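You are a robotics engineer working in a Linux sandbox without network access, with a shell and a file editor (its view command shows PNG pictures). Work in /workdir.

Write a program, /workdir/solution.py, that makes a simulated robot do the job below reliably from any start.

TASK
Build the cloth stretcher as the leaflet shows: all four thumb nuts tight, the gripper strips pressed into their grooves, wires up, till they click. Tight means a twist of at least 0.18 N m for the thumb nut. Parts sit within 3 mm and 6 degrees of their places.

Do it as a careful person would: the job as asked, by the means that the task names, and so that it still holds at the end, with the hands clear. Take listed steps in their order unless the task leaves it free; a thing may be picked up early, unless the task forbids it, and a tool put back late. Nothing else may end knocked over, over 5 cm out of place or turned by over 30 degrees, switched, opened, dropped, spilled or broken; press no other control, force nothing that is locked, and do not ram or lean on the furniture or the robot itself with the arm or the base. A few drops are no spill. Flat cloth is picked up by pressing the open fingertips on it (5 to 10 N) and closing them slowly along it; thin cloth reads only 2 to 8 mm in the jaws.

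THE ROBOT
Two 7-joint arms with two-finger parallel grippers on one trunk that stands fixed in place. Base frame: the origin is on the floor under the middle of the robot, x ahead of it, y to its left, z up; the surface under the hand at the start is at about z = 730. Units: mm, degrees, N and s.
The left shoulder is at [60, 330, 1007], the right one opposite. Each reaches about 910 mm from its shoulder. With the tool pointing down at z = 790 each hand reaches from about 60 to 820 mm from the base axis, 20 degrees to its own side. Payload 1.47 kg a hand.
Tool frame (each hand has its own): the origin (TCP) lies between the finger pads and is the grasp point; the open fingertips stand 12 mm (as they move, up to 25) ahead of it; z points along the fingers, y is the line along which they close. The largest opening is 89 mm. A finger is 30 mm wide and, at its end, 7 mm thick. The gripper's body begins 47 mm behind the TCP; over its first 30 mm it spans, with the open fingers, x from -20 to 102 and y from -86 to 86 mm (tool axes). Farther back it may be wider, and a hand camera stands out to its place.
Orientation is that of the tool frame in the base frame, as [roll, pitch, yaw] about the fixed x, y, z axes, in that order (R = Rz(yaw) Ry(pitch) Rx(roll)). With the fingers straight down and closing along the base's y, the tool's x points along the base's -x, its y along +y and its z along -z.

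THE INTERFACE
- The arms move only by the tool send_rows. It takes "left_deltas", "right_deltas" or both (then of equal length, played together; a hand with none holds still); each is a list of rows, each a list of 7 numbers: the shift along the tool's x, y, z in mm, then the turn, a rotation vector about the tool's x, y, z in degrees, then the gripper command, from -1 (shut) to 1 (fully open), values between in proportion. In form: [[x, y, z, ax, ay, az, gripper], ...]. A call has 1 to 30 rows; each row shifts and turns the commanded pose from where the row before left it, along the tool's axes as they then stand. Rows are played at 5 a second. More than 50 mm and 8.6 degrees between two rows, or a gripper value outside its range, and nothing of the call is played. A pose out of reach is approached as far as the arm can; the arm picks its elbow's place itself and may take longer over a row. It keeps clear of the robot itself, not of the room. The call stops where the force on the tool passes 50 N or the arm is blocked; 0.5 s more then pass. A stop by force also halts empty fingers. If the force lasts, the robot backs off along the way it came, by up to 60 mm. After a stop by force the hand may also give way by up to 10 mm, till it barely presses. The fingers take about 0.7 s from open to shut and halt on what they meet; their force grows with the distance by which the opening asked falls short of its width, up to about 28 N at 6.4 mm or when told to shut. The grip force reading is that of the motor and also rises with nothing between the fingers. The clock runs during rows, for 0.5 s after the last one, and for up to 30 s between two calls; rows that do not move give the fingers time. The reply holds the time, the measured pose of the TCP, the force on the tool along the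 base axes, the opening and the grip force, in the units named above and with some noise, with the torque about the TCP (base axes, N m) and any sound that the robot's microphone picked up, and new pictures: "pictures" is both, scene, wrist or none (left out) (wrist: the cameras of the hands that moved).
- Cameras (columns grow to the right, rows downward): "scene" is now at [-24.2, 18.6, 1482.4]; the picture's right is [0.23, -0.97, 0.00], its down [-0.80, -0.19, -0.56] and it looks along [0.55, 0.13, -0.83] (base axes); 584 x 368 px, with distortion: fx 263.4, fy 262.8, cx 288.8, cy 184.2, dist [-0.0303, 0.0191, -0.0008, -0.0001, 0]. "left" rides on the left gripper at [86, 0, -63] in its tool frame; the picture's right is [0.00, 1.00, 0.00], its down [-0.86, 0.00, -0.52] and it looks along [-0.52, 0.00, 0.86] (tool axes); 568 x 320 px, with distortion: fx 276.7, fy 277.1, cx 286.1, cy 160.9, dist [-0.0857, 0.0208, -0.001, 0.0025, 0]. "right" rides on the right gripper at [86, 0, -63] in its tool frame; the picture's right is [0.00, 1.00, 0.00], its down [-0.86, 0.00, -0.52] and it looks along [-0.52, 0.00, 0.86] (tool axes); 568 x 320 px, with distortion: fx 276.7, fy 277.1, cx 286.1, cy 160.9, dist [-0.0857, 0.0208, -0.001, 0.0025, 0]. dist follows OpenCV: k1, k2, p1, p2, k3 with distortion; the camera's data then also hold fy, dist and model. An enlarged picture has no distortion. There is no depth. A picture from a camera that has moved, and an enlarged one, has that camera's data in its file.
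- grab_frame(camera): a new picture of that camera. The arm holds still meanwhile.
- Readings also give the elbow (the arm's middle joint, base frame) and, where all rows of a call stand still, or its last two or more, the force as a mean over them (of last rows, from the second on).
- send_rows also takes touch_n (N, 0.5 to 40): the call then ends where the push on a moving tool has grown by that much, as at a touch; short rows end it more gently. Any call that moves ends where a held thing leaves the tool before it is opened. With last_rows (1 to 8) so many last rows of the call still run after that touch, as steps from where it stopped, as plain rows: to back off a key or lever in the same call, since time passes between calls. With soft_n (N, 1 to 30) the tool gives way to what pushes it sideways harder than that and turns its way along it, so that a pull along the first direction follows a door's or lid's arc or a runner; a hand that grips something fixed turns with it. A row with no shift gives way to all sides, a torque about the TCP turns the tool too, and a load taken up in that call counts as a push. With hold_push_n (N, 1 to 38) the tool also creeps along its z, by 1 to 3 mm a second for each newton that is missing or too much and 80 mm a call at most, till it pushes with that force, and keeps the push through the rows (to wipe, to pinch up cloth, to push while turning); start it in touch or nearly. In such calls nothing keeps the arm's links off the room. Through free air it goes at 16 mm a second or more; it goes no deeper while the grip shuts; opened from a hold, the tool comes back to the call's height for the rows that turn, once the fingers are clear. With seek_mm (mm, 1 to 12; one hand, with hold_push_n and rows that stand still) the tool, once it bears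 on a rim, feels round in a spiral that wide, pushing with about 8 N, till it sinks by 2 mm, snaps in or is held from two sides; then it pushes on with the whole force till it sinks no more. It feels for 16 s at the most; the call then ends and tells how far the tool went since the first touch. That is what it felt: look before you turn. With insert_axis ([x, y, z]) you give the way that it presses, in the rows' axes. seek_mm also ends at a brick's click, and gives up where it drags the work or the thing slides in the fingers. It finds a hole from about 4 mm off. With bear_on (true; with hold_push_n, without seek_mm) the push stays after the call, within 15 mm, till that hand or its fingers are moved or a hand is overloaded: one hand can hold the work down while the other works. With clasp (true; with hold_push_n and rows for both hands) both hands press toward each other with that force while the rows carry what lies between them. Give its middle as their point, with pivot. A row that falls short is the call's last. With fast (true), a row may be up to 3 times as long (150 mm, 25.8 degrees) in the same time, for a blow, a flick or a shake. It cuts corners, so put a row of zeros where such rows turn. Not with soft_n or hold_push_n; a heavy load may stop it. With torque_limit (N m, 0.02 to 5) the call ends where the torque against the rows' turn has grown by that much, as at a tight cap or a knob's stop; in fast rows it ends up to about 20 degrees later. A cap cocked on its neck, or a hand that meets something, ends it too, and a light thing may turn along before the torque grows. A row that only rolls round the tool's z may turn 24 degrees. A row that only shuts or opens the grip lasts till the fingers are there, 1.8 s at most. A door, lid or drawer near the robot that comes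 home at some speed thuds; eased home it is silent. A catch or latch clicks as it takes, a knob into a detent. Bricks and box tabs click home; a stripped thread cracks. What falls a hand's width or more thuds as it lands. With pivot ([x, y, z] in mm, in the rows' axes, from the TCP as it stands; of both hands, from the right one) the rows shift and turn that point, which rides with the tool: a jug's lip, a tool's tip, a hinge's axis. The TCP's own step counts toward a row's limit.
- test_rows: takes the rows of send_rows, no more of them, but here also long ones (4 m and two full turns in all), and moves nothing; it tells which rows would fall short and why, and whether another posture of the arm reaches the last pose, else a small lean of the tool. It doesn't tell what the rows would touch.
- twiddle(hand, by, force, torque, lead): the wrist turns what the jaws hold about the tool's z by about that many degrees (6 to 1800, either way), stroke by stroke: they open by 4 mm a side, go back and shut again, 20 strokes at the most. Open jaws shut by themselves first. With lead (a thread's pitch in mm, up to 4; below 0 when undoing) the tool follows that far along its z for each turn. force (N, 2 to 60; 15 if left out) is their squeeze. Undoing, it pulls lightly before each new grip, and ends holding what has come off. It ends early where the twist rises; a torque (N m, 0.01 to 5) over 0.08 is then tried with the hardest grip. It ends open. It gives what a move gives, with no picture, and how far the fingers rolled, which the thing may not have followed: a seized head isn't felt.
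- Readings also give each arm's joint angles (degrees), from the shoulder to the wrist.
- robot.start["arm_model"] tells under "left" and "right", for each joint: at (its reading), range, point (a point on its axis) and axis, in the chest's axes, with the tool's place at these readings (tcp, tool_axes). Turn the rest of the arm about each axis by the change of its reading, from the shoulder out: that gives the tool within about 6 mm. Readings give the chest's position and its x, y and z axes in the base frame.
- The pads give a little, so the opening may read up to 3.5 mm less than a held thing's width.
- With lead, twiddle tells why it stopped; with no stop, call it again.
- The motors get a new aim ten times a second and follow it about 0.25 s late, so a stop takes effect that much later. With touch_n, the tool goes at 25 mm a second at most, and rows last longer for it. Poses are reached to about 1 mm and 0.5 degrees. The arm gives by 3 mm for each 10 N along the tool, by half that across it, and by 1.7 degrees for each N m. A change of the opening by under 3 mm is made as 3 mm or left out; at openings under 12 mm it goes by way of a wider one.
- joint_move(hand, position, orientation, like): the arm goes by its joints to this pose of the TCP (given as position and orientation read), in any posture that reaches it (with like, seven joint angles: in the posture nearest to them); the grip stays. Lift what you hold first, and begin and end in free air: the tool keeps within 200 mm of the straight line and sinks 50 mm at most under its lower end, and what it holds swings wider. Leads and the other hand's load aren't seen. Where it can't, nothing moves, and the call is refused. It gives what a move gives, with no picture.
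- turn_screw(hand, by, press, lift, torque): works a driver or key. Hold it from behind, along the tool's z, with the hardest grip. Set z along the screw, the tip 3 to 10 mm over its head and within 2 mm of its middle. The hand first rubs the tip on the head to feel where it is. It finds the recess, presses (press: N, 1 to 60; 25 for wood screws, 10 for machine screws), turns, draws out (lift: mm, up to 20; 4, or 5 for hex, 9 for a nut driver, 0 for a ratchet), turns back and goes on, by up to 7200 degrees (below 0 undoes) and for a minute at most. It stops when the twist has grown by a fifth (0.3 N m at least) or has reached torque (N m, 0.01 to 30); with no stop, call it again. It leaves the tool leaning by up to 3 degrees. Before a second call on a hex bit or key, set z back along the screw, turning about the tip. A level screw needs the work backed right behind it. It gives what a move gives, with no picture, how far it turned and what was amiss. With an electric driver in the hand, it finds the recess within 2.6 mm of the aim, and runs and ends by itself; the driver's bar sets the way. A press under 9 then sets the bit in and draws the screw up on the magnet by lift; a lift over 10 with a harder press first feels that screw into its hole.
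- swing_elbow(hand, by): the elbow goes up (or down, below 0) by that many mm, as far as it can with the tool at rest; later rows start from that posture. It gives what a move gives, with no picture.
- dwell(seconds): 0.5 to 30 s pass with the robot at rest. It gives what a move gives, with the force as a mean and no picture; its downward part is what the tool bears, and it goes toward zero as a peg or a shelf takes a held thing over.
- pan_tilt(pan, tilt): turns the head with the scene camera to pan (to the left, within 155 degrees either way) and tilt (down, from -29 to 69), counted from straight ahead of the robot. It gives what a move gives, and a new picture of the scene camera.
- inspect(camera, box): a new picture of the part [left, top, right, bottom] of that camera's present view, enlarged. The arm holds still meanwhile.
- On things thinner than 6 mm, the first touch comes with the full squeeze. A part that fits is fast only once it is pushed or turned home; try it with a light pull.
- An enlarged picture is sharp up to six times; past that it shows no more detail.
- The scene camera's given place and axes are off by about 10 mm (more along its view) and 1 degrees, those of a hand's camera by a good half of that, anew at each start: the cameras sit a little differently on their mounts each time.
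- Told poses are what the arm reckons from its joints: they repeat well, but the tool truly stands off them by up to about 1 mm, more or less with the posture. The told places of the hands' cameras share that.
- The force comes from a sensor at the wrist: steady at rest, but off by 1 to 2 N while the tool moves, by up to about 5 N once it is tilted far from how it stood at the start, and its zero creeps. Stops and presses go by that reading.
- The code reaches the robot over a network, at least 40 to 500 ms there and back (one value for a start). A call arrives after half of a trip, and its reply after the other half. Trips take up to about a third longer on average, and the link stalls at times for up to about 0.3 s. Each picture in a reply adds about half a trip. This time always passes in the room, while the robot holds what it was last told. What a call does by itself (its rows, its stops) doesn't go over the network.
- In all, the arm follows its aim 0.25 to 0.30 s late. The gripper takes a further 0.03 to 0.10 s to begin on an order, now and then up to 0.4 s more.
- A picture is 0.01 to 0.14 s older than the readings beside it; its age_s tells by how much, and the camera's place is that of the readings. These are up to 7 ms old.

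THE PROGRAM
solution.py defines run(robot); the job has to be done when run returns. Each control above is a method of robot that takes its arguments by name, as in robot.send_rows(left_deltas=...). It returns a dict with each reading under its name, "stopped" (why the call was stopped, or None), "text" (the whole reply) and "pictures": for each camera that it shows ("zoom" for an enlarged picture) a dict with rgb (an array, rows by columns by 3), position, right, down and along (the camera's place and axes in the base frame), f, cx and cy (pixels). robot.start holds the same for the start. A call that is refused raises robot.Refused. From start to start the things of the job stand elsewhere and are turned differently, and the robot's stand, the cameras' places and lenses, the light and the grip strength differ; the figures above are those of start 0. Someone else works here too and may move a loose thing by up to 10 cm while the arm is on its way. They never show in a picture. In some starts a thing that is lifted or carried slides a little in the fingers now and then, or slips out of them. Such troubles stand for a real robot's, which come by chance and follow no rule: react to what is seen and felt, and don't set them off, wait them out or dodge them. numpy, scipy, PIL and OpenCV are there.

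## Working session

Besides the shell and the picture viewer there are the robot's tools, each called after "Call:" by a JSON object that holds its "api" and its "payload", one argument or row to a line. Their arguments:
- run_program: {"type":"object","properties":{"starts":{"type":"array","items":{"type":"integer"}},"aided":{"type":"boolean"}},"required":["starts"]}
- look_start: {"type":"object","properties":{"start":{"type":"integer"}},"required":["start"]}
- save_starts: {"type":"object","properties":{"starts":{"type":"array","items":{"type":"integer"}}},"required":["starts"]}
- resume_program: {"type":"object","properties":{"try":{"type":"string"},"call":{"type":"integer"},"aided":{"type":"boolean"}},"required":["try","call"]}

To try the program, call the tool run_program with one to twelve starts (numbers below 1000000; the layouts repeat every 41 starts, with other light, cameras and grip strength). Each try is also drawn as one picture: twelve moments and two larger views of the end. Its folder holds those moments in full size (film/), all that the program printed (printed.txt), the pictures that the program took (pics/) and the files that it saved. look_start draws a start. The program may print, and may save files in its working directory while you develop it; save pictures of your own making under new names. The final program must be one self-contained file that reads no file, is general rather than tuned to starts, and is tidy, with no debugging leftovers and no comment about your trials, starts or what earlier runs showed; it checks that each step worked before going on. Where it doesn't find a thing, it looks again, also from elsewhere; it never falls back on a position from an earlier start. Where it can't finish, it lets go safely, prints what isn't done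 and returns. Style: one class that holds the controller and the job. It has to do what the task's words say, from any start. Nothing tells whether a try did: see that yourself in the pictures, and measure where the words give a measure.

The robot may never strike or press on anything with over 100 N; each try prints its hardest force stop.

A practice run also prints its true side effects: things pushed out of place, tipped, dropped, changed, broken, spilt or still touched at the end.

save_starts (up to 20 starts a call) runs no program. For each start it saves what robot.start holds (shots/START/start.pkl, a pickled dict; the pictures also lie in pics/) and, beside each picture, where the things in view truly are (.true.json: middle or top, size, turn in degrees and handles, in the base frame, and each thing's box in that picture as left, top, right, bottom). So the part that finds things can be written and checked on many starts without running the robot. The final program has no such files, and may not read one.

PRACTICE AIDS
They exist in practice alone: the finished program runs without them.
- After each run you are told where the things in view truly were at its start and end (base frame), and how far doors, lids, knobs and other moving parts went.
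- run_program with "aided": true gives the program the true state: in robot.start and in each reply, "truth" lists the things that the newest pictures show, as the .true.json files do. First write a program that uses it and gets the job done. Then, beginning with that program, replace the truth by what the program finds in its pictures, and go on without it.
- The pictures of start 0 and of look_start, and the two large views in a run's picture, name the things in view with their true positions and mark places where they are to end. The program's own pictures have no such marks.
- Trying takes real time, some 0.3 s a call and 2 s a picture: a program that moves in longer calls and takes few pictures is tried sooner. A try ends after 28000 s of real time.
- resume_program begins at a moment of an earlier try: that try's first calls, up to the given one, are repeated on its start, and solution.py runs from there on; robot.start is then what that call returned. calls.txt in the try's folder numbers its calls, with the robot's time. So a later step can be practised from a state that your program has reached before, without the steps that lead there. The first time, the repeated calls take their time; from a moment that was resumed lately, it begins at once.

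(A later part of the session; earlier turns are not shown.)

```bash
cd /workdir && ls && wc -l src/*.py && cat src/00_head.py
```

```text
__pycache__
build.py
cal.pkl
core.py
dev.py
devjob.py
g1.py
g2.py
g3.py
g4.py
kin0.py
mo1.pkl
mo2.pkl
mont.py
o1.py
o2.py
off.py
pics
runs
shots
show.py
show2.py
solution.py
src
start0
t1.py
t2.py
t3.py
t4.py
t5.py
truth.py
v
vis0.py
  351 src/00_head.py
  216 src/10_class.py
  203 src/20_see.py
  331 src/30_find.py
  197 src/40_pick.py
   77 src/50_build.py
 1375 total
"""Builds the cloth stretcher: cheeks, brace, cross rails, side rails, thumb nuts, gripper strips.

Lengths are in mm, angles in degrees, poses are 4 x 4 matrices. A part's own frame has its origin in the
middle of its underside, x along its length and z up.
"""
import itertools
from types import SimpleNamespace as Record

import cv2
import numpy as np
from scipy.spatial.transform import Rotation

HANDS = ('left', 'right')
OTHER = {'left': 'right', 'right': 'left'}
SIDE = {'left': 1, 'right': -1}
UP = np.array([0., 0., 1.])


# ---------------------------------------------------------------- geometry

def shift(x=0., y=0., z=0.):
    pose = np.eye(4)
    pose[:3, 3] = x, y, z
    return pose


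def turn(x=0., y=0., z=0.):
    pose = np.eye(4)
    pose[:3, :3] = cv2.Rodrigues(np.radians([x, y, z], dtype=float))[0]
    return pose


def frame(axes, origin):
    pose = np.eye(4)
    pose[:3, :3], pose[:3, 3] = axes, origin
    return pose


def inverse(pose):
    return frame(pose[:3, :3].T, -pose[:3, :3].T @ pose[:3, 3])


def apply(pose, points):
    return np.asarray(points, float) @ pose[:3, :3].T + pose[:3, 3]


def rotation_of(pose):
    return np.degrees(Rotation.from_matrix(pose[:3, :3]).as_rotvec())


def heading(vector):
    return float(np.degrees(np.arctan2(vector[1], vector[0])))


def wrap(angle, period=360):
    return (angle + period / 2) % period - period / 2


def norm(vector):
    return float(np.linalg.norm(vector))


def unit(vector):
    return vector / np.maximum(np.linalg.norm(vector, axis=-1, keepdims=True), 1e-9)


def ramp(value, zero, one):
    return np.clip((value - zero) / (one - zero), 0, 1)


def angle_between(a, b):
    return float(np.degrees(np.arccos(np.clip(unit(a) @ unit(b), -1, 1))))


def swing(a, b):
    """The smallest turn that takes direction a to direction b."""
    return turn(*unit(np.cross(a, b)) * angle_between(a, b))


def apart(a, b):
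    """Distance and angle between two poses."""
    return norm(a[:3, 3] - b[:3, 3]), norm(rotation_of(inverse(a) @ b))


def nudged(pose, step):
    """The pose shifted and turned about its own origin, along its parent's axes."""
    return frame(turn(*step[3:])[:3, :3] @ pose[:3, :3], pose[:3, 3] + step[:3])


def blend(a, b, share):
    step = rotation_of(b @ inverse(a))
    return nudged(a, share * np.r_[b[:3, 3] - a[:3, 3], step])


def boxes(*spans):
    """Boxes from (x0, x1, y0, y1, z0, z1), as an array of lower and upper corners."""
    return np.sort(np.array(spans, float).reshape(-1, 3, 2), axis=2).transpose(0, 2, 1)


def placed(*posed_boxes):
    """Middles, axes and half sizes of the boxes of several (pose, boxes) pairs."""
    return (np.concatenate([apply(pose, b.mean(1)) for pose, b in posed_boxes]),
            np.concatenate([np.broadcast_to(pose[:3, :3], (len(b), 3, 3)) for pose, b in posed_boxes]),
            np.concatenate([(b[:, 1] - b[:, 0]) / 2 for _, b in posed_boxes]))


def lowest(pose, spans):
    middle, axes, half = placed((pose, spans))
    return float((middle[:, 2] - (abs(axes[:, 2]) * half).sum(1)).min())


def corners(part):
    """The corners of a loose part's outer box."""
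    return apply(part.pose, list(itertools.product(*zip(part.shape.bulk.min((0, 1)), part.shape.bulk.max((0, 1))))))


def gap(first, second, far=60.):
    """The least separation between two sets of placed boxes; below 0 where they overlap."""
    (ca, ra, ha), (cb, rb, hb) = first, second
    ea, eb = (np.einsum('nij,nj->ni', abs(r), h) for r, h in ((ra, ha), (rb, hb)))
    i, j = np.nonzero((abs(ca[:, None] - cb) - ea[:, None] - eb).max(2) < far)
    if not len(i):
        return far
    a, b = ra[i].transpose(0, 2, 1), rb[j].transpose(0, 2, 1)
    axes = np.concatenate([a, b, unit(np.cross(a[:, :, None], b[:, None]).reshape(-1, 9, 3))], axis=1)
    span = (abs(axes @ ra[i]) @ ha[i, :, None] + abs(axes @ rb[j]) @ hb[j, :, None])[..., 0]
    free = abs(axes @ (cb[j] - ca[i])[..., None])[..., 0] - span
    return min(far, float(np.where(span > 1e-3, free, -1e3).max(1).min()))


def hidden(points, eye, solids):
    """Which points lie behind one of the placed boxes, seen from the eye."""
    middle, axes, half = solids
    start = np.einsum('bi,bij->bj', eye - middle, axes)
    ray = (points - eye) @ axes
    ray = np.where(abs(ray) < 1e-6, 1e-6, ray)
    half = (half - .2)[:, None]
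    low, high = (-half - start[:, None]) / ray, (half - start[:, None]) / ray
    enter, leave = np.minimum(low, high).max(2), np.maximum(low, high).min(2)
    return ((enter < leave) & (enter < 1) & (leave > 0)).any(0)


# ---------------------------------------------------------------- the kit and the gripper

def make_shape(size, colour, solid, rings=(), posts=(), round_body=False):
    """A part's model: boxes, rings (x, z, radius, facing, rim) and upright posts (x, z0, z1, radius)."""
    points, tangents, weights = [np.zeros((0, 3))], [np.zeros((0, 3))], [np.zeros(0)]
    for box, axis in itertools.product([] if round_body else solid, range(3)):
        u, v = (axis + 1) % 3, (axis + 2) % 3
        length = box[1, axis] - box[0, axis]
        count = int(np.clip(length / 2, 3, 10 + length / 9))
        for a, b in itertools.product(box[:, u], box[:, v]):
            line = np.zeros((count, 3))
            line[:, axis], line[:, u], line[:, v] = box[0, axis] + length * (np.arange(count) + .5) / count, a, b
            filled = 0
            for du, dv in itertools.product((-.05, .05), repeat=2):
                probe = (line + du * np.eye(3)[u] + dv * np.eye(3)[v])[:, None]
                filled = filled + ((probe > solid[:, 0]) & (probe < solid[:, 1])).all(2).any(1)
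            line = line[filled == 1]
            points.append(line)
            tangents.append(np.tile(np.eye(3)[axis], (len(line), 1)))
            weights.append(np.ones(len(line)))
    bulk = solid
    if posts and not round_body:
        bulk = np.concatenate([solid, boxes(*[(x - r, x + r, -r, r, z0, z1) for x, z0, z1, r in posts])])
    if round_body:
        bulk = boxes((-size[0] / 2, size[0] / 2, -size[1] / 2, size[1] / 2, 0, size[2]))
    return Record(size=np.array(size, float), colour=colour, solid=solid, bulk=bulk, rings=rings, posts=posts,
                  points=np.concatenate(points), tangents=np.concatenate(tangents), middle=np.array([0, 0, size[2] / 2]))


def rail_boxes(lap_low, lap_high):
    return boxes((-81.5, 81.5, -18, 18, 0, 13), (-81.5, 81.5, 8.5, 18, 13, 18), (-81.5, 81.5, -18, -8.5, 13, 18),
                 *[(s * 70.6, s * 81.5, -8.5, 8.5, 13, 18) for s in (-1, 1)],
                 *[(s * 81.5, s * 118, -18, 18, lap_low, lap_high) for s in (-1, 1)])


def holes(low, high):
    return [(x, z, 3.45, facing, False) for x in (-100, 100) for z, facing in ((low, -1), (high, 1))]


SHAPES = {
    'base': make_shape((260, 260, 18), 'pale', boxes(
        (-130, 130, -130, 130, 0, 8), (-130, 130, -90.5, 90.5, 8, 18),
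        *[(-130, 130, s * 109.5, s * 130, 8, 18) for s in (-1, 1)],
        *[(s * 115.5, s * 130, t * 90.5, t * 109.5, 8, 18) for s in (-1, 1) for t in (-1, 1)])),
    'cheek': make_shape((230, 18, 70), 'brown', boxes(
        (-115, 115, -9, 9, 0, 28), *[(s * 8.5, s * 115, -9, 9, 28, 70) for s in (-1, 1)]),
        rings=[(x, 100, 2.3, 1, False) for x in (-100, 100)], posts=[(x, 70, 100, 3) for x in (-100, 100)]),
    'brace': make_shape((250, 16, 36), 'pale', boxes(
        (-125, 125, -8, 8, 18, 36), (-90.5, 90.5, -8, 8, 0, 18), *[(s * 109.5, s * 125, -8, 8, 0, 18) for s in (-1, 1)])),
    'cross rail': make_shape((236, 36, 18), 'pale', rail_boxes(0, 9), rings=holes(0, 9)),
    'side rail': make_shape((236, 36, 18), 'brown', rail_boxes(9, 18), rings=holes(9, 18)),
    'nut': make_shape((26, 26, 14), 'black', boxes(
        (-8.3, 8.3, -8.3, 8.3, 4, 13), (-11, 11, -4.5, 4.5, 4, 13), (-4.5, 4.5, -11, 11, 4, 13), (-6, 6, -6, 6, 1, 4)),
        rings=[(0, 13.8, 12.3, 1, True), (0, 3.3, 12.3, -1, True), (0, 0, 9.2, -1, True), (0, 13.2, 3.3, 1, False), (0, .8, 3.3, -1, False)],
        posts=[(0, 3, 14, 12.8)], round_body=True),
    'strip': make_shape((140, 16, 13), 'grey', boxes((-70, 70, -8, 8, 0, 13))),
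    'mat': make_shape((350, 900, 8), 'blue', boxes((-175, 175, -450, 450, 0, 8))),
}
STANDS = (-178, -232)
CHEEK_STANDS = boxes(*[(x - 13, x + 13, y + s * 9.5, y + s * 16, 8, 20) for x in (-80, 80) for y in STANDS for s in (-1, 1)])

# The leaflet in a frame at the middle of its foot: its bulk, and spots on it with and without a drawing.
LEAFLET = boxes(*[(.53 * z - 4, 195, -214, 214, z, z + 34) for z in range(0, 270, 34)])
DRAWN = apply(turn(y=28), [(0, y, z) for z, row in ((222, (151, 51, -50, -150)), (134, (151, 51, -50)), (52, (100, -100))) for y in row])
BLANK = apply(turn(y=28), [(0, y, z) for z, row in ((222, (100, 0, -100)), (180, (151, 51, -50)), (134, (100, 0, -150)),
                                                    (52, (170, 30, -40, -160))) for y in row])

# The leaflet's steps: each kind of part with its places in the base's frame, whose x runs along the slots.
PLACES = {
    'cheek': [shift(0, y, 8) for y in (100, -100)],
    'brace': [shift(0, 0, 18) @ turn(z=90)],
    'cross rail': [shift(x, 0, 78) @ turn(z=90) for x in (100, -100)],
    'side rail': [shift(0, y, 78) for y in (100, -100)],
    'nut': [shift(x, y, 96) for x in (100, -100) for y in (100, -100)],
    'strip': [shift(x, 0, 91) @ turn(z=90) for x in (100, -100)] + [shift(0, y, 91) for y in (100, -100)],
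}

# How each kind is held (spots along it, heights of the fingertips over its underside) and how deep it goes in.
HOLDS = {
    'cheek': Record(spots=(-26, 26, -55, 55), heights=(35,), depth=10),
    'brace': Record(spots=(-55, 55), heights=(10, 15), depth=42),
    'cross rail': Record(spots=(0, -25, 25, -55, 55), heights=(3, 6, 9), depth=30),
    'side rail': Record(spots=(0, -25, 25, -55, 55), heights=(3, 6, 9), depth=21),
    'nut': Record(spots=(0,), heights=(2.5, 4.5, 7, 10), depth=12),
    'strip': Record(spots=(0, -20, 20, -40, 40), heights=(6.5, 3, 8), depth=5),
}

WIRY = .016
OPEN = 89.
WRIST_BACK, WRIST_OUT = 247., 76.
UPPER_ARM, FOREARM = 297.7, 351.2
FINGERS_DOWN = turn(x=180)


def fingertip(width):
    """How far the fingertips stand ahead of the TCP at this opening."""
    return float(np.sqrt(54.7 ** 2 - (width / 2 - 9) ** 2)) - 29.8


def gripper_boxes(width):
    """Two boxes for the fingers' ends, then the rest of the hand with its camera and the wrist."""
    inner, tip = width / 2, fingertip(width)
    spans = [(-16, 16, s * inner, s * (inner + 7), tip - 42, tip) for s in (-1, 1)]
    for s in (-1, 1):
        spans += [(-10, 10, s * inner, s * (inner + 14), tip - 42, tip - 8),
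                  (-15, 15, s * min(inner, 14), s * (inner + 20), -47, tip - 34),
                  (-8, 8, s * 20, s * (55 + .36 * width), -88, tip - 52)]
    return boxes(*spans, (-28, 28, -53, 53, -90, -46), (-40, 40, -53, 53, -160, -90), (-58, -30, -18, 18, -120, -80),
                 (30, 114, -22, 22, -125, -58), (-60, 60, -60, 60, -300, -160))


def outline(shape, eye):
    """Points and tangents of the edges that may show from the eye, in the part's frame."""
    points, tangents = [shape.points], [shape.tangents]
    for x, z, radius, facing, rim in shape.rings:
        angles = np.linspace(0, 2 * np.pi, 40 if rim else 14, endpoint=False)
        out = np.c_[np.cos(angles), np.sin(angles), 0 * angles]
        ring = radius * out + (x, 0, z)
        seen = ((eye[2] - z) * facing > 0) | (rim & (((eye - ring) * out).sum(1) > 0))
        points.append(ring[seen])
        tangents.append(np.cross(UP, out)[seen])
    for x, low, high, radius in shape.posts:
        sight = eye - (x, 0, (low + high) / 2)
        if norm(sight[:2]) > max(1.5 * radius, .2 * abs(sight[2])):
            out = unit(sight * (1, 1, 0))
            back = radius / norm(sight[:2])
            for s in (-1, 1):
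                side = back * out + s * np.sqrt(1 - back ** 2) * np.cross(UP, out)
                points.append(radius * side + (x, 0, 0) + np.linspace(low + 2, high - 2, int((high - low) / 2.5))[:, None] * UP)
                tangents.append(np.tile(UP, (len(points[-1]), 1)))
    return np.concatenate(points), np.concatenate(tangents)


# ---------------------------------------------------------------- pictures

def told_camera(picture):
    u, _, v = np.linalg.svd(np.array([picture['right'], picture['down'], picture['along']], float).T)
    return frame(u @ v, picture['position'])


def project(picture, points):
    """Pixels of points given in the camera's frame; those behind or far beside it land far outside."""
    x, y = np.clip(points[..., :2] / np.maximum(points[..., 2:], 1e-3), -2, 2).reshape(-1, 2).T
    if 'dist' in picture:
        k1, k2, p1, p2, k3 = picture['dist']
        r2 = x * x + y * y
        radial = 1 + r2 * (k1 + r2 * (k2 + r2 * k3))
        x, y = x * radial + 2 * p1 * x * y + p2 * (r2 + 2 * x * x), y * radial + p1 * (r2 + 2 * y * y) + 2 * p2 * x * y
    pixels = np.c_[x * picture['f'] + picture['cx'], y * picture.get('fy', picture['f']) + picture['cy']]
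    return np.where(points[..., 2:] > 5, pixels.reshape(points.shape[:-1] + (2,)), -1e4)


def within(picture, pixels, margin=3):
    height, width = picture['rgb'].shape[:2]
    return ((pixels > margin - .5) & (pixels < (width - .5 - margin, height - .5 - margin))).all(-1)


def sample(image, pixels):
    return cv2.remap(image, pixels.astype(np.float32), None, cv2.INTER_LINEAR, borderMode=cv2.BORDER_REPLICATE)


def silhouette(picture, camera, solids):
    """1 where one of the placed boxes shows in the picture, else 0."""
    mask = np.zeros(picture['rgb'].shape[:2], np.uint8)
    signs = np.array(list(itertools.product((-1, 1), repeat=3)))
    for middle, axes, half in zip(*solids):
        corners = apply(inverse(camera), middle + (signs * half) @ axes.T)
        if corners[:, 2].min() > 10:
            cv2.fillConvexPoly(mask, cv2.convexHull(project(picture, corners).clip(-5000, 5000).astype(np.int32)), 1)
    return mask


def bar_matches(image, length, width, pitch):
    """The best match of a bar, brighter than its surroundings, at each cell of a map, and its heading."""
    rows, columns = image.shape
    side = int(np.hypot(rows, columns))
    long, wide, band = (2 * int(size / pitch / 2) + 1 for size in (length, width, 7))
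    best, headings = np.full(image.shape, -1, np.float32), np.zeros(image.shape, np.float32)
    for angle in np.linspace(0, 180, 2 if length == width < 50 else 45, endpoint=False):
        warp = cv2.getRotationMatrix2D((columns / 2, rows / 2), angle, 1)
        warp[:, 2] += (side - columns) / 2, (side - rows) / 2
        turned = cv2.warpAffine(image, warp, (side, side))
        inside, flank, cap = (cv2.blur(turned, size) for size in ((long, wide), (long, band), (band, wide)))
        match = inside.copy()
        for beside, size, axis in ((flank, wide, 0), (cap, long, 1)):
            one, other = (np.roll(beside, s * ((size + band) // 2 + int(7 / pitch)), axis) for s in (-1, 1))
            match -= .12 * (one + other) + .22 * np.maximum(one, other)
        match = cv2.warpAffine(match, warp, (columns, rows), flags=cv2.INTER_LINEAR | cv2.WARP_INVERSE_MAP)
        headings[match > best] = angle
        best = np.maximum(best, match)
    return best, headings


def edges_near(view, pixels, normals, reach):
    """Offsets and strengths of the colour edges along each normal, within reach pixels."""
    level = int(np.clip(np.ceil(np.log2(reach / 16)), 0, 4))
    if level not in view.cache:
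        view.cache[level] = cv2.GaussianBlur(view.picture['rgb'].astype(np.float32), (0, 0), .8 * 1.6 ** level)
    step = .6 * 1.7 ** level
    offsets = step * np.arange(-int(reach / step) - 2, int(reach / step) + 3)
    line = pixels[:, None] + offsets[:, None] * normals[:, None]
    aside = (normals[:, ::-1] * (1, -1))[:, None] * 1.2 * 1.5 ** level
    profile = sum(sample(view.cache[level], line + k * aside) for k in (-1, 0, 1)) / 3
    slope = np.linalg.norm(profile[:, 2:] - profile[:, :-2], axis=2) / (np.linalg.norm(profile[:, 1:-1], axis=2) + 70)
    before, middle, after = slope[:, :-2], slope[:, 1:-1], slope[:, 2:]
    peak = (middle >= before) & (middle > after)
    fine = .5 * (before - after) / np.minimum(before - 2 * middle + after, -1e-9)
    return offsets[2:-2] + step * np.where(peak, fine, 0), np.where(peak, middle, 0), step
```

```bash
cd /workdir && cat src/10_class.py src/20_see.py
```

```text
class Trouble(Exception):
    """A step did not work out; the job looks again and retries."""


class StretcherJob:

    def __init__(self, robot):
        self.robot = robot
        self.reading = dict(robot.start)
        self.shoulder = {hand: np.array(robot.start['chest position']) + np.array(robot.start['arm_model'][hand]['point'][1])
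                         for hand in HANDS}
        self.grip = {hand: 1. for hand in HANDS}
        self.held = {hand: None for hand in HANDS}
        self.told_mount = {'scene': np.eye(4)}
        self.mount = {camera: Record(pose=np.eye(4), kind='error') for camera in (*HANDS, 'scene')}
        self.white = {}
        self.base = self.mat = None
        self.parts = []
        self.fixtures = []
        self.mirages = []
        self.scene_pose = None
        self.table = 730.

    # ------------------------------------------------------------ readings and rows

    def call(self, control, **arguments):
        try:
            reply = getattr(self.robot, control)(**arguments)
        except self.robot.Refused as refusal:
            raise Trouble(f'{control} was refused: {refusal}')
        self.reading.update(reply)
        return reply

    def tool(self, hand):
        axes = Rotation.from_euler('xyz', self.reading[hand + '_orientation'], degrees=True).as_matrix()
        return frame(axes, self.reading[hand + '_position'])

    def width(self, hand):
        return self.reading[hand + '_grip_width']

    def force(self, hand):
        return np.array(self.reading[hand + '_ft_force'])

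    def still(self, hand, count=1):
        return [[0.] * 6 + [self.grip[hand]]] * count

    def rows(self, hand, path, pace, ease=True):
        """Rows along a list of poses, with at most pace (mm, degrees) in each."""
        marks = np.r_[0, np.cumsum([max(np.divide(apart(a, b), pace)) + 1e-9 for a, b in zip(path, path[1:])])]
        count = int(np.ceil(marks[-1] + (1 if ease and marks[-1] > .5 else 0)))
        steps = np.ones(count)
        if ease and count > 2:
            steps[[0, -1]] = .5
        rows, last = [], path[0]
        for mark in np.cumsum(steps) / steps.sum() * marks[-1]:
            k = min(np.searchsorted(marks, mark), len(path) - 1)
            pose = blend(path[k - 1], path[k], (mark - marks[k - 1]) / (marks[k] - marks[k - 1]))
            step = inverse(last) @ pose
            rows.append([*step[:3, 3].tolist(), *rotation_of(step).tolist(), self.grip[hand]])
            last = pose
        return rows

    def send(self, hand, rows, **options):
        for first in range(0, len(rows), 30):
            reply = self.call('send_rows', **{hand + '_deltas': rows[first:first + 30]}, **options)
            if reply['stopped']:
                break
        self.check_load(hand)
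        return reply

    def line(self, hand, goal, pace=(25, 6), start=None, **options):
        """A straight move; returns the reply."""
        path = [self.tool(hand) if start is None else start, goal]
        return self.send(hand, self.rows(hand, path, pace) + self.still(hand), **options)

    def set_jaws(self, hand, width):
        self.grip[hand] = float(np.clip(2 * width / OPEN - 1, -1, 1))
        return self.send(hand, self.still(hand))

    # ------------------------------------------------------------ reach and clearance

    def polar(self, hand, pose):
        """Radius and bearing from the shoulder, height, lean (two numbers) and the wrist's twist."""
        out = pose[:3, 3] - self.shoulder[hand]
        local = turn(z=-heading(out)) @ pose
        lean = swing(-UP, local[:3, 2])
        return np.r_[norm(out[:2]), heading(out), pose[2, 3], rotation_of(lean)[:2], heading((inverse(lean) @ local)[:3, 0])]

    def from_polar(self, hand, polar):
        radius, bearing, height, lean_x, lean_y, twist = polar
        return (shift(*self.shoulder[hand][:2], height) @ turn(z=bearing) @ shift(radius)
                @ turn(lean_x, lean_y) @ turn(z=twist) @ FINGERS_DOWN)

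    def extension(self, hand, pose):
        """The distance from the shoulder to the wrist."""
        along = pose[:3, 2]
        out = pose[:3, 3] - WRIST_BACK * along - self.shoulder[hand]
        bent = unit(out * (1, 1, 0)) + .5 * UP
        return norm(out - WRIST_OUT * unit(bent - along * (bent @ along)))

    def strain(self, hand, pose, twist_limit=150):
        """0 for an easy pose, rising to 1 at the limits of the arm, infinite beyond."""
        extension, twist = self.extension(hand, pose), abs(self.polar(hand, pose)[5])
        shares = (extension - 590) / 52, (215 - extension) / 65, (twist - twist_limit + 40) / 40
        return np.inf if max(shares) > 1 else sum(max(share, 0) ** 2 for share in shares)

    def pose_of(self, part, tools=None):
        """Where a part is in the robot's frame; it may be loose, in a hand or on the base."""
        if part.carrier in HANDS:
            return (tools[part.carrier] if tools else self.tool(part.carrier)) @ part.pose
        return self.base.pose @ part.pose if part.carrier == 'base' else part.pose

    def obstacles(self, without=(), extra=()):
        things = [(self.pose_of(part), part.shape.bulk + (0 if part.sure else np.array([[-2], [2]]))) for part in self.parts
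                  if part.carrier not in HANDS and not any(part is other for other in without)]
        floor = boxes((-2000, 2000, -2000, 2000, self.table - 100, self.table))
        return placed((np.eye(4), floor), *things, *extra, *[(f.pose, f.boxes) for f in self.fixtures])

    def clearance(self, hand, pose, obstacles, width=None):
        """How far the hand and its load keep from the obstacles."""
        load = self.held[hand]
        hand_boxes = [(pose, gripper_boxes(self.width(hand) if width is None else width))]
        return gap(placed(*hand_boxes, *([(pose @ load.pose, load.shape.bulk)] if load else [])), obstacles)

    # ------------------------------------------------------------ travel

    def within_reach(self, hand, polar):
        """The polar pose drawn in or pushed out till the arm reaches it."""
        polar = polar.copy()
        for _ in range(60):
            extension = self.extension(hand, self.from_polar(hand, polar))
            if 160 < extension < 640:
                break
            polar[0] += -3 if extension > 400 else 3
        return polar

    def route(self, hand, start, goal):
        """Legs of a free path: straight over if possible, else up, across and down."""
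        obstacles = self.obstacles()
        a, b = self.polar(hand, start), self.polar(hand, goal)
        ends = [self.clearance(hand, pose, obstacles) for pose in (start, goal)]
        best = None
        for height in (None, *np.arange(max(a[2], b[2]), self.table + 420, 25)):
            corners = [a, b] if height is None else [a, np.r_[a[:2], height, a[3:]], np.r_[b[:2], height, b[3:]], b]
            legs = []
            for p, q in zip(corners, corners[1:]):
                count = int(np.ceil(max(np.abs(q - p) / (15, 1.5, 15, 4, 4, 6))))
                if count:
                    legs.append([self.from_polar(hand, self.within_reach(hand, p + (q - p) * k / count)) for k in range(count + 1)])
            if not legs:
                return [[start, goal]]
            legs[0][0], legs[-1][-1] = start, goal
            worst = 0
            for pose in itertools.chain(*legs):
                wanted = min(22, *[end - 2 + .15 * norm(pose[:3, 3] - p[:3, 3]) for end, p in zip(ends, (start, goal))])
                worst = max(worst, wanted - self.clearance(hand, pose, obstacles))
            if worst <= 0:
                return legs
            if best is None or worst < best[0] - 1:
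                best = worst, legs
        if best[0] > 14:
            raise Trouble('no free way for the arm')
        return best[1]

    def travel(self, hand, goal):
        """Takes the hand to a pose through free air."""
        if goal is None:
            raise Trouble(f'the {hand} hand has no free place to go')
        for attempt in range(3):
            if attempt == 2 or self.elbow_sag(hand) > 90:
                self.raise_elbow(hand)
            pace = (45, 14) if self.held[hand] else (65, 20)
            rows = [row for leg in self.route(hand, self.tool(hand), goal) for row in self.rows(hand, leg, pace)]
            reply = self.send(hand, rows + self.still(hand), fast=True)
            distance, angle = apart(self.tool(hand), goal)
            if distance < 2 and angle < .7:
                return
            if reply['stopped'] and 'force' in reply['stopped']:
                raise Trouble(f'the {hand} hand met something on its way')
        raise Trouble(f'the {hand} hand does not reach its goal')

    def check_load(self, hand):
        part = self.held[hand]
        if part and self.width(hand) < part.grasp.width - 6:
            self.held[hand] = None
            self.parts = [other for other in self.parts if other is not part]
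            raise Trouble(f'the {part.kind} slipped out of the fingers')

    def elbow_sag(self, hand):
        """How far the elbow hangs below its highest place for the present pose."""
        pose = self.tool(hand)
        out = unit(pose[:3, 3] - WRIST_BACK * pose[:3, 2] - self.shoulder[hand])
        elbow = np.array(self.reading[hand + '_elbow']) - self.shoulder[hand]
        across = elbow - out * (elbow @ out)
        return norm(across) * np.sqrt(1 - out[2] ** 2) - across[2]

    def raise_elbow(self, hand):
        self.call('swing_elbow', hand=hand, by=float(max(30, self.elbow_sag(hand))))

    def rest_pose(self, hand):
        return self.from_polar(hand, (330, 32 * SIDE[hand], self.table + 290, 0, 0, 0))

    def park(self, hand):
        if apart(self.tool(hand), self.rest_pose(hand))[0] > 10:
            self.travel(hand, self.rest_pose(hand))

    def unwind(self, hand):
        """Brings the arm from any posture to its rest, elbow up and wrist in mid-range."""
        rest = self.rest_pose(hand)
        high = shift(z=max(0, self.table + 290 - self.tool(hand)[2, 3])) @ self.tool(hand)
        self.line(hand, high, (45, 8))
        self.call('joint_move', hand=hand, position=rest[:3, 3].tolist(), like=[-32, -15, 0, 125, 0, 70, 0],
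                  orientation=Rotation.from_matrix(rest[:3, :3]).as_euler('xyz', degrees=True).tolist())
        self.send(hand, self.still(hand))

    # ------------------------------------------------------------ taking pictures

    def snap(self, camera, box=None, station=None):
        """A view: a picture with the poses of the hands. Views from one stand share a station."""
        if box is None:
            picture = self.call('grab_frame', camera=camera)['pictures'][camera]
        else:
            picture = self.call('inspect', camera=camera, box=[int(round(edge)) for edge in box])['pictures']['zoom']
        tools = {hand: self.tool(hand) for hand in HANDS}
        stand = told_camera(picture)
        if camera in HANDS:
            self.told_mount.setdefault(camera, inverse(tools[camera]) @ stand)
            stand = tools[camera] = stand @ inverse(self.told_mount[camera])
        else:
            self.scene_pose = stand
        return Record(picture=picture, camera=camera, stand=stand, tools=tools, cache={},
                      widths={hand: self.width(hand) for hand in HANDS}, station=station or Record(pose=np.eye(4), kind='error'))

    def lens(self, camera):
        """A camera's pose on its hand, as told and then corrected."""
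        return self.told_mount[camera] @ self.mount[camera].pose

    def camera_of(self, view, steady=False):
        """The camera's pose; steady leaves out the arm's error, which a held part shares."""
        return view.stand @ (np.eye(4) if steady else view.station.pose) @ self.lens(view.camera)

    def zoom_on(self, camera, points, margin=8., station=None, most=6.):
        """An enlarged view of the place of these points, or None if they are out of sight."""
        lens = self.robot.start['pictures'][camera]
        height, width = lens['rgb'].shape[:2]
        pose = (self.tool(camera) if camera in HANDS else self.scene_pose) @ self.lens(camera)
        local = apply(inverse(pose), np.reshape(points, (-1, 3)))
        pixels = project(lens, local)
        seen = within(lens, pixels, -60)
        if not within(lens, pixels).any():
            return None
        room = margin * lens['f'] / local[seen, 2].min()
        low, high = np.maximum(pixels[seen].min(0) - room, 0), np.minimum(pixels[seen].max(0) + room, (width, height))
        size = np.array([width, height]) * min(1, max(1 / most, *(high - low) / (width, height)))
        corner = np.clip((low + high - size) / 2, 0, (width, height) - size)
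        return self.snap(camera, np.r_[corner, corner + size], station)

    def tiles(self, camera):
        """The camera's whole view as four enlarged pictures."""
        height, width = self.robot.start['pictures'][camera]['rgb'].shape[:2]
        station = Record(pose=np.eye(4), kind='error')
        return [self.snap(camera, np.array([x, y, x + .53, y + .53]) * (width, height, width, height), station)
                for x in (0, .47) for y in (0, .47)]

    def viewpoint(self, hand, target, distance, toward=UP, twist=None, across=None):
        """The best pose from which the hand's camera sees the target from about the direction toward."""
        mount, now = self.lens(hand), self.polar(hand, self.tool(hand))
        bearing = heading(target - self.shoulder[hand])
        aims = [unit(np.asarray(toward, float))]
        aims += [(turn(z=a) @ turn(y=tilt))[:3, 2] for tilt in (14, 28, 42) for a in range(0, 360, 45)]
        options = []
        for aim, roll in itertools.product(aims, range(-150, 151, 15)):
            axes = swing(-UP, -aim) @ turn(z=bearing + roll - 90) @ FINGERS_DOWN
            pose = frame(axes[:3, :3], target + distance * aim) @ inverse(mount)
            polar = self.polar(hand, pose)
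            cost = angle_between(aim, aims[0]) / 12 + self.strain(hand, pose) + (norm(polar[3:5]) / 45) ** 4
            cost += abs(polar[5] - now[5]) / 150 if twist is None else abs(polar[5] - twist) / 20
            if across is not None:
                cost += 3 * (1 - (axes[:3, 0] @ across) ** 2)
            options.append((cost, len(options), pose))
        obstacles = self.obstacles()
        for cost, _, pose in sorted(options):
            eye = (pose @ mount)[:3, 3]
            if cost < np.inf and self.clearance(hand, pose, obstacles) > 25 and not hidden(
                    (target + 45 * unit(eye - target))[None], eye, obstacles)[0]:
                return Record(pose=pose, cost=cost, hand=hand)
        return Record(pose=None, cost=np.inf, hand=hand)

    # ------------------------------------------------------------ fitting models to pictures

    def visible(self, view, part, others):
        """The part's edge points and tangents that show in the view, in the robot's frame."""
        pose = self.pose_of(part, view.tools)
        camera = self.camera_of(view, part.carrier == view.camera)
        points, tangents = outline(part.shape, apply(inverse(pose), camera[:3, 3]))
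        points, tangents = apply(pose, points), tangents @ pose[:3, :3].T
        keep = within(view.picture, project(view.picture, apply(inverse(camera), points)), 4)
        keep &= abs((unit(points - camera[:3, 3]) * tangents).sum(1)) < .97
        solids = [(self.pose_of(other, view.tools), other.shape.solid if other is part else other.shape.bulk) for other in others]
        for hand in HANDS:
            if hand == view.camera or part.carrier == hand:
                solids.append((view.tools[hand], gripper_boxes(view.widths[hand])[:8 if hand == view.camera else 13]
                               + np.array([[-1.5, 0, -1], [1.5, 0, 1.5]])))
        if keep.any():
            keep[keep] = ~hidden(points[keep], camera[:3, 3], placed(*solids))
        return points[keep], tangents[keep], camera

    def bystanders(self, parts):
        """These parts and the known ones near enough to hide them."""
        return parts + [other for other in self.parts if not any(other is part for part in parts) and other.sure
                        and (other.carrier in HANDS or any(apart(self.pose_of(other), self.pose_of(part))[0] < 300 for part in parts))]

    def fit(self, views, parts, free, reaches=(5, 3, 1.8, 1, .7)):
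        """Moves the free frames, given as (frame, six sigmas), till the parts' edges lie on those in the views.

        Returns the share of each part's visible edge points that found an edge, and their number.
        """
        others = self.bystanders(parts)
        slots = {id(thing): 6 * k for k, (thing, _) in enumerate(free)}
        sigma = np.concatenate([np.array(s, float) for _, s in free] + [[]])
        moved = np.concatenate([np.r_[thing.pose[:3, 3], rotation_of(thing.pose)] * (thing.kind == 'error') for thing, _ in free] + [[]])
        for reach in reaches:
            tracks = [self.track(view, part, others, reach, slots) for view in views for part in parts]
            tracks = [track for track in tracks if track]
            step = np.zeros(len(sigma))
            for narrow in (.7, .45, .3):
                normal, pull = np.diag(sigma ** -2.), -moved / sigma ** 2
                for track in tracks:
                    miss = track.offsets - (track.jacobian @ step[track.columns])[:, None]
                    spread = max(narrow * reach * track.scale, .8)
                    likely = np.minimum(track.strengths, .08) ** .7 * np.exp(-.5 * (miss / spread) ** 2)
                    pick = np.arange(len(miss)), likely.argmax(1)
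                    track.miss, track.strength = miss[pick], track.strengths[pick]
                    weight = np.clip(track.strength / .03 - .15, 0, 1) / (1 + (2 * track.miss / spread) ** 2) ** 2
                    weight = weight / (.8 + .3 * track.scale + .3 * spread) ** 2
                    weighted = track.jacobian.T * weight
                    normal[np.ix_(track.columns, track.columns)] += weighted @ track.jacobian
                    pull[track.columns] += weighted @ track.offsets[pick]
                step = np.linalg.solve(normal, pull) if len(sigma) else step
            moved += step
            for thing, _ in free:
                thing.pose = nudged(thing.pose, step[slots[id(thing)]:][:6])
        results = []
        for part in parts:
            hits = np.concatenate([np.clip(t.strength / .015 - .4, 0, 1) * (abs(t.miss) < .7 + .35 * t.scale)
                                   for t in tracks if t.part is part] + [[]])
            results.append(Record(share=hits.sum() / max(len(hits), 1), count=len(hits), evidence=(hits - .4).sum()))
        return results

    def search(self, views, part, axes, sigma):
        """Tries many steps of a part, of about sigma along and round these axes, and takes the best by edges and colour."""
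        basis = np.kron(np.eye(2), axes) * sigma
        others, reach = self.bystanders([part]), 2 * max(sigma[:3]) + 3
        tracks = [track for view in views if (track := self.track(view, part, others, reach, {id(part): 0}))]
        borders = [self.colour_border(track) for track in tracks]
        chance, best = np.random.default_rng(0), np.zeros((1, 6))
        for spread, blur in ((1, 3), (.4, 1.8), (.2, 1.2), (.1, .8)):
            steps = np.repeat(best, 1200 // len(best), 0)
            steps = np.r_[best, steps + spread * chance.standard_normal(steps.shape)]
            score = -(steps ** 2).sum(1) * (1 + .005 * sum(len(track.strengths) for track in tracks))
            for track, border in zip(tracks, borders):
                width = max(blur * track.scale / track.pitch, 1)
                edges = cv2.GaussianBlur(ramp(track.strengths, .005, .07) ** .7, (0, 1), width, borderType=cv2.BORDER_CONSTANT)
                profile = (np.tanh(2.5 * width * edges) + 1.5 * border).astype(np.float32)
                across = np.float32(track.jacobian @ basis / track.pitch) @ np.float32(steps.T) + (profile.shape[1] - 1) / 2
                down = np.repeat(np.arange(len(profile), dtype=np.float32)[:, None], len(steps), 1)
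                score += cv2.remap(profile, across, down, cv2.INTER_LINEAR).sum(0)
            best = steps[np.argsort(-score)[:30]]
        part.pose = nudged(part.pose, basis @ best[0])
        return score.max() / max(1, sum(len(track.strengths) for track in tracks))

    def colour_border(self, track):
        """How well the part's colour ends at each offset from the points of its silhouette."""
        view, part, count = track.view, track.part, track.strengths.shape[1]
        mask = silhouette(view.picture, track.camera, placed((self.pose_of(part, view.tools), part.shape.solid)))
        before, after = (np.float32(sample(mask, (track.pixels + s * 3 * track.scale * track.normals)[:, None])) for s in (-1, 1))
        line = track.pixels[:, None] + track.pitch * (np.arange(count) - (count - 1) / 2)[:, None] * track.normals[:, None]
        half = int(5 * track.scale / track.pitch) + 1
        colour = sample(self.colours(view)[part.shape.colour], line)
        return (before - after) * cv2.filter2D(colour, -1, np.r_[np.ones(half), 0, -np.ones(half)][None] / half, borderType=cv2.BORDER_REPLICATE)

    def track(self, view, part, others, reach, slots):
        """The picture's edges near a part's edge points, and how those points move with the free frames."""
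        points, tangents, camera = self.visible(view, part, others)
        if len(points) < 3:
            return None
        local = apply(inverse(camera), points)
        pixels = project(view.picture, local)
        slopes = np.stack([project(view.picture, local + .1 * axis) - pixels for axis in camera[:3, :3]], 2) * 10
        normals = unit((slopes @ tangents[..., None])[..., 0])[:, ::-1] * (1, -1)
        gradient = (normals[:, None] @ slopes)[:, 0]
        scale = view.picture['f'] / np.median(local[:, 2])
        offsets, strengths, pitch = edges_near(view, pixels, normals, max(3., 1.3 * reach * scale))
        pose, own = self.pose_of(part, view.tools), part.carrier == view.camera
        chain = [(part, pose, 1), (self.mount[view.camera], camera, -1)]
        if not own:
            chain.append((view.station, view.stand @ view.station.pose, -1))
        if part.carrier == 'base':
            chain.append((self.base, self.base.pose, 1))
        columns, blocks = [], [np.zeros((len(points), 0))]
        for thing, where, sign in chain:
            if id(thing) in slots:
                axes = where[:3, :3] @ thing.pose[:3, :3].T
                columns += range(slots[id(thing)], slots[id(thing)] + 6)
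                blocks += [sign * gradient @ axes, sign * np.radians(np.cross(points - where[:3, 3], gradient) @ axes)]
        return Record(part=part, view=view, camera=camera, pixels=pixels, normals=normals, offsets=offsets, strengths=strengths,
                      scale=scale, pitch=pitch, columns=np.array(columns, int), jacobian=np.concatenate(blocks, axis=1))

    @staticmethod
    def stations(views, sigma=(.4, .4, .4, .05, .05, .05), but_last=True):
        """The arm's small errors at each stand, as free frames; the last stand is the reference."""
        found = list({id(view.station): view.station for view in views}.values())
        return [(station, sigma) for station in (found[:-1] if but_last else found)]

    @staticmethod
    def new_part(kind, pose):
        return Record(kind=kind, shape=SHAPES[kind], pose=pose, carrier=None, sure=False, place=None, score=1.)
```

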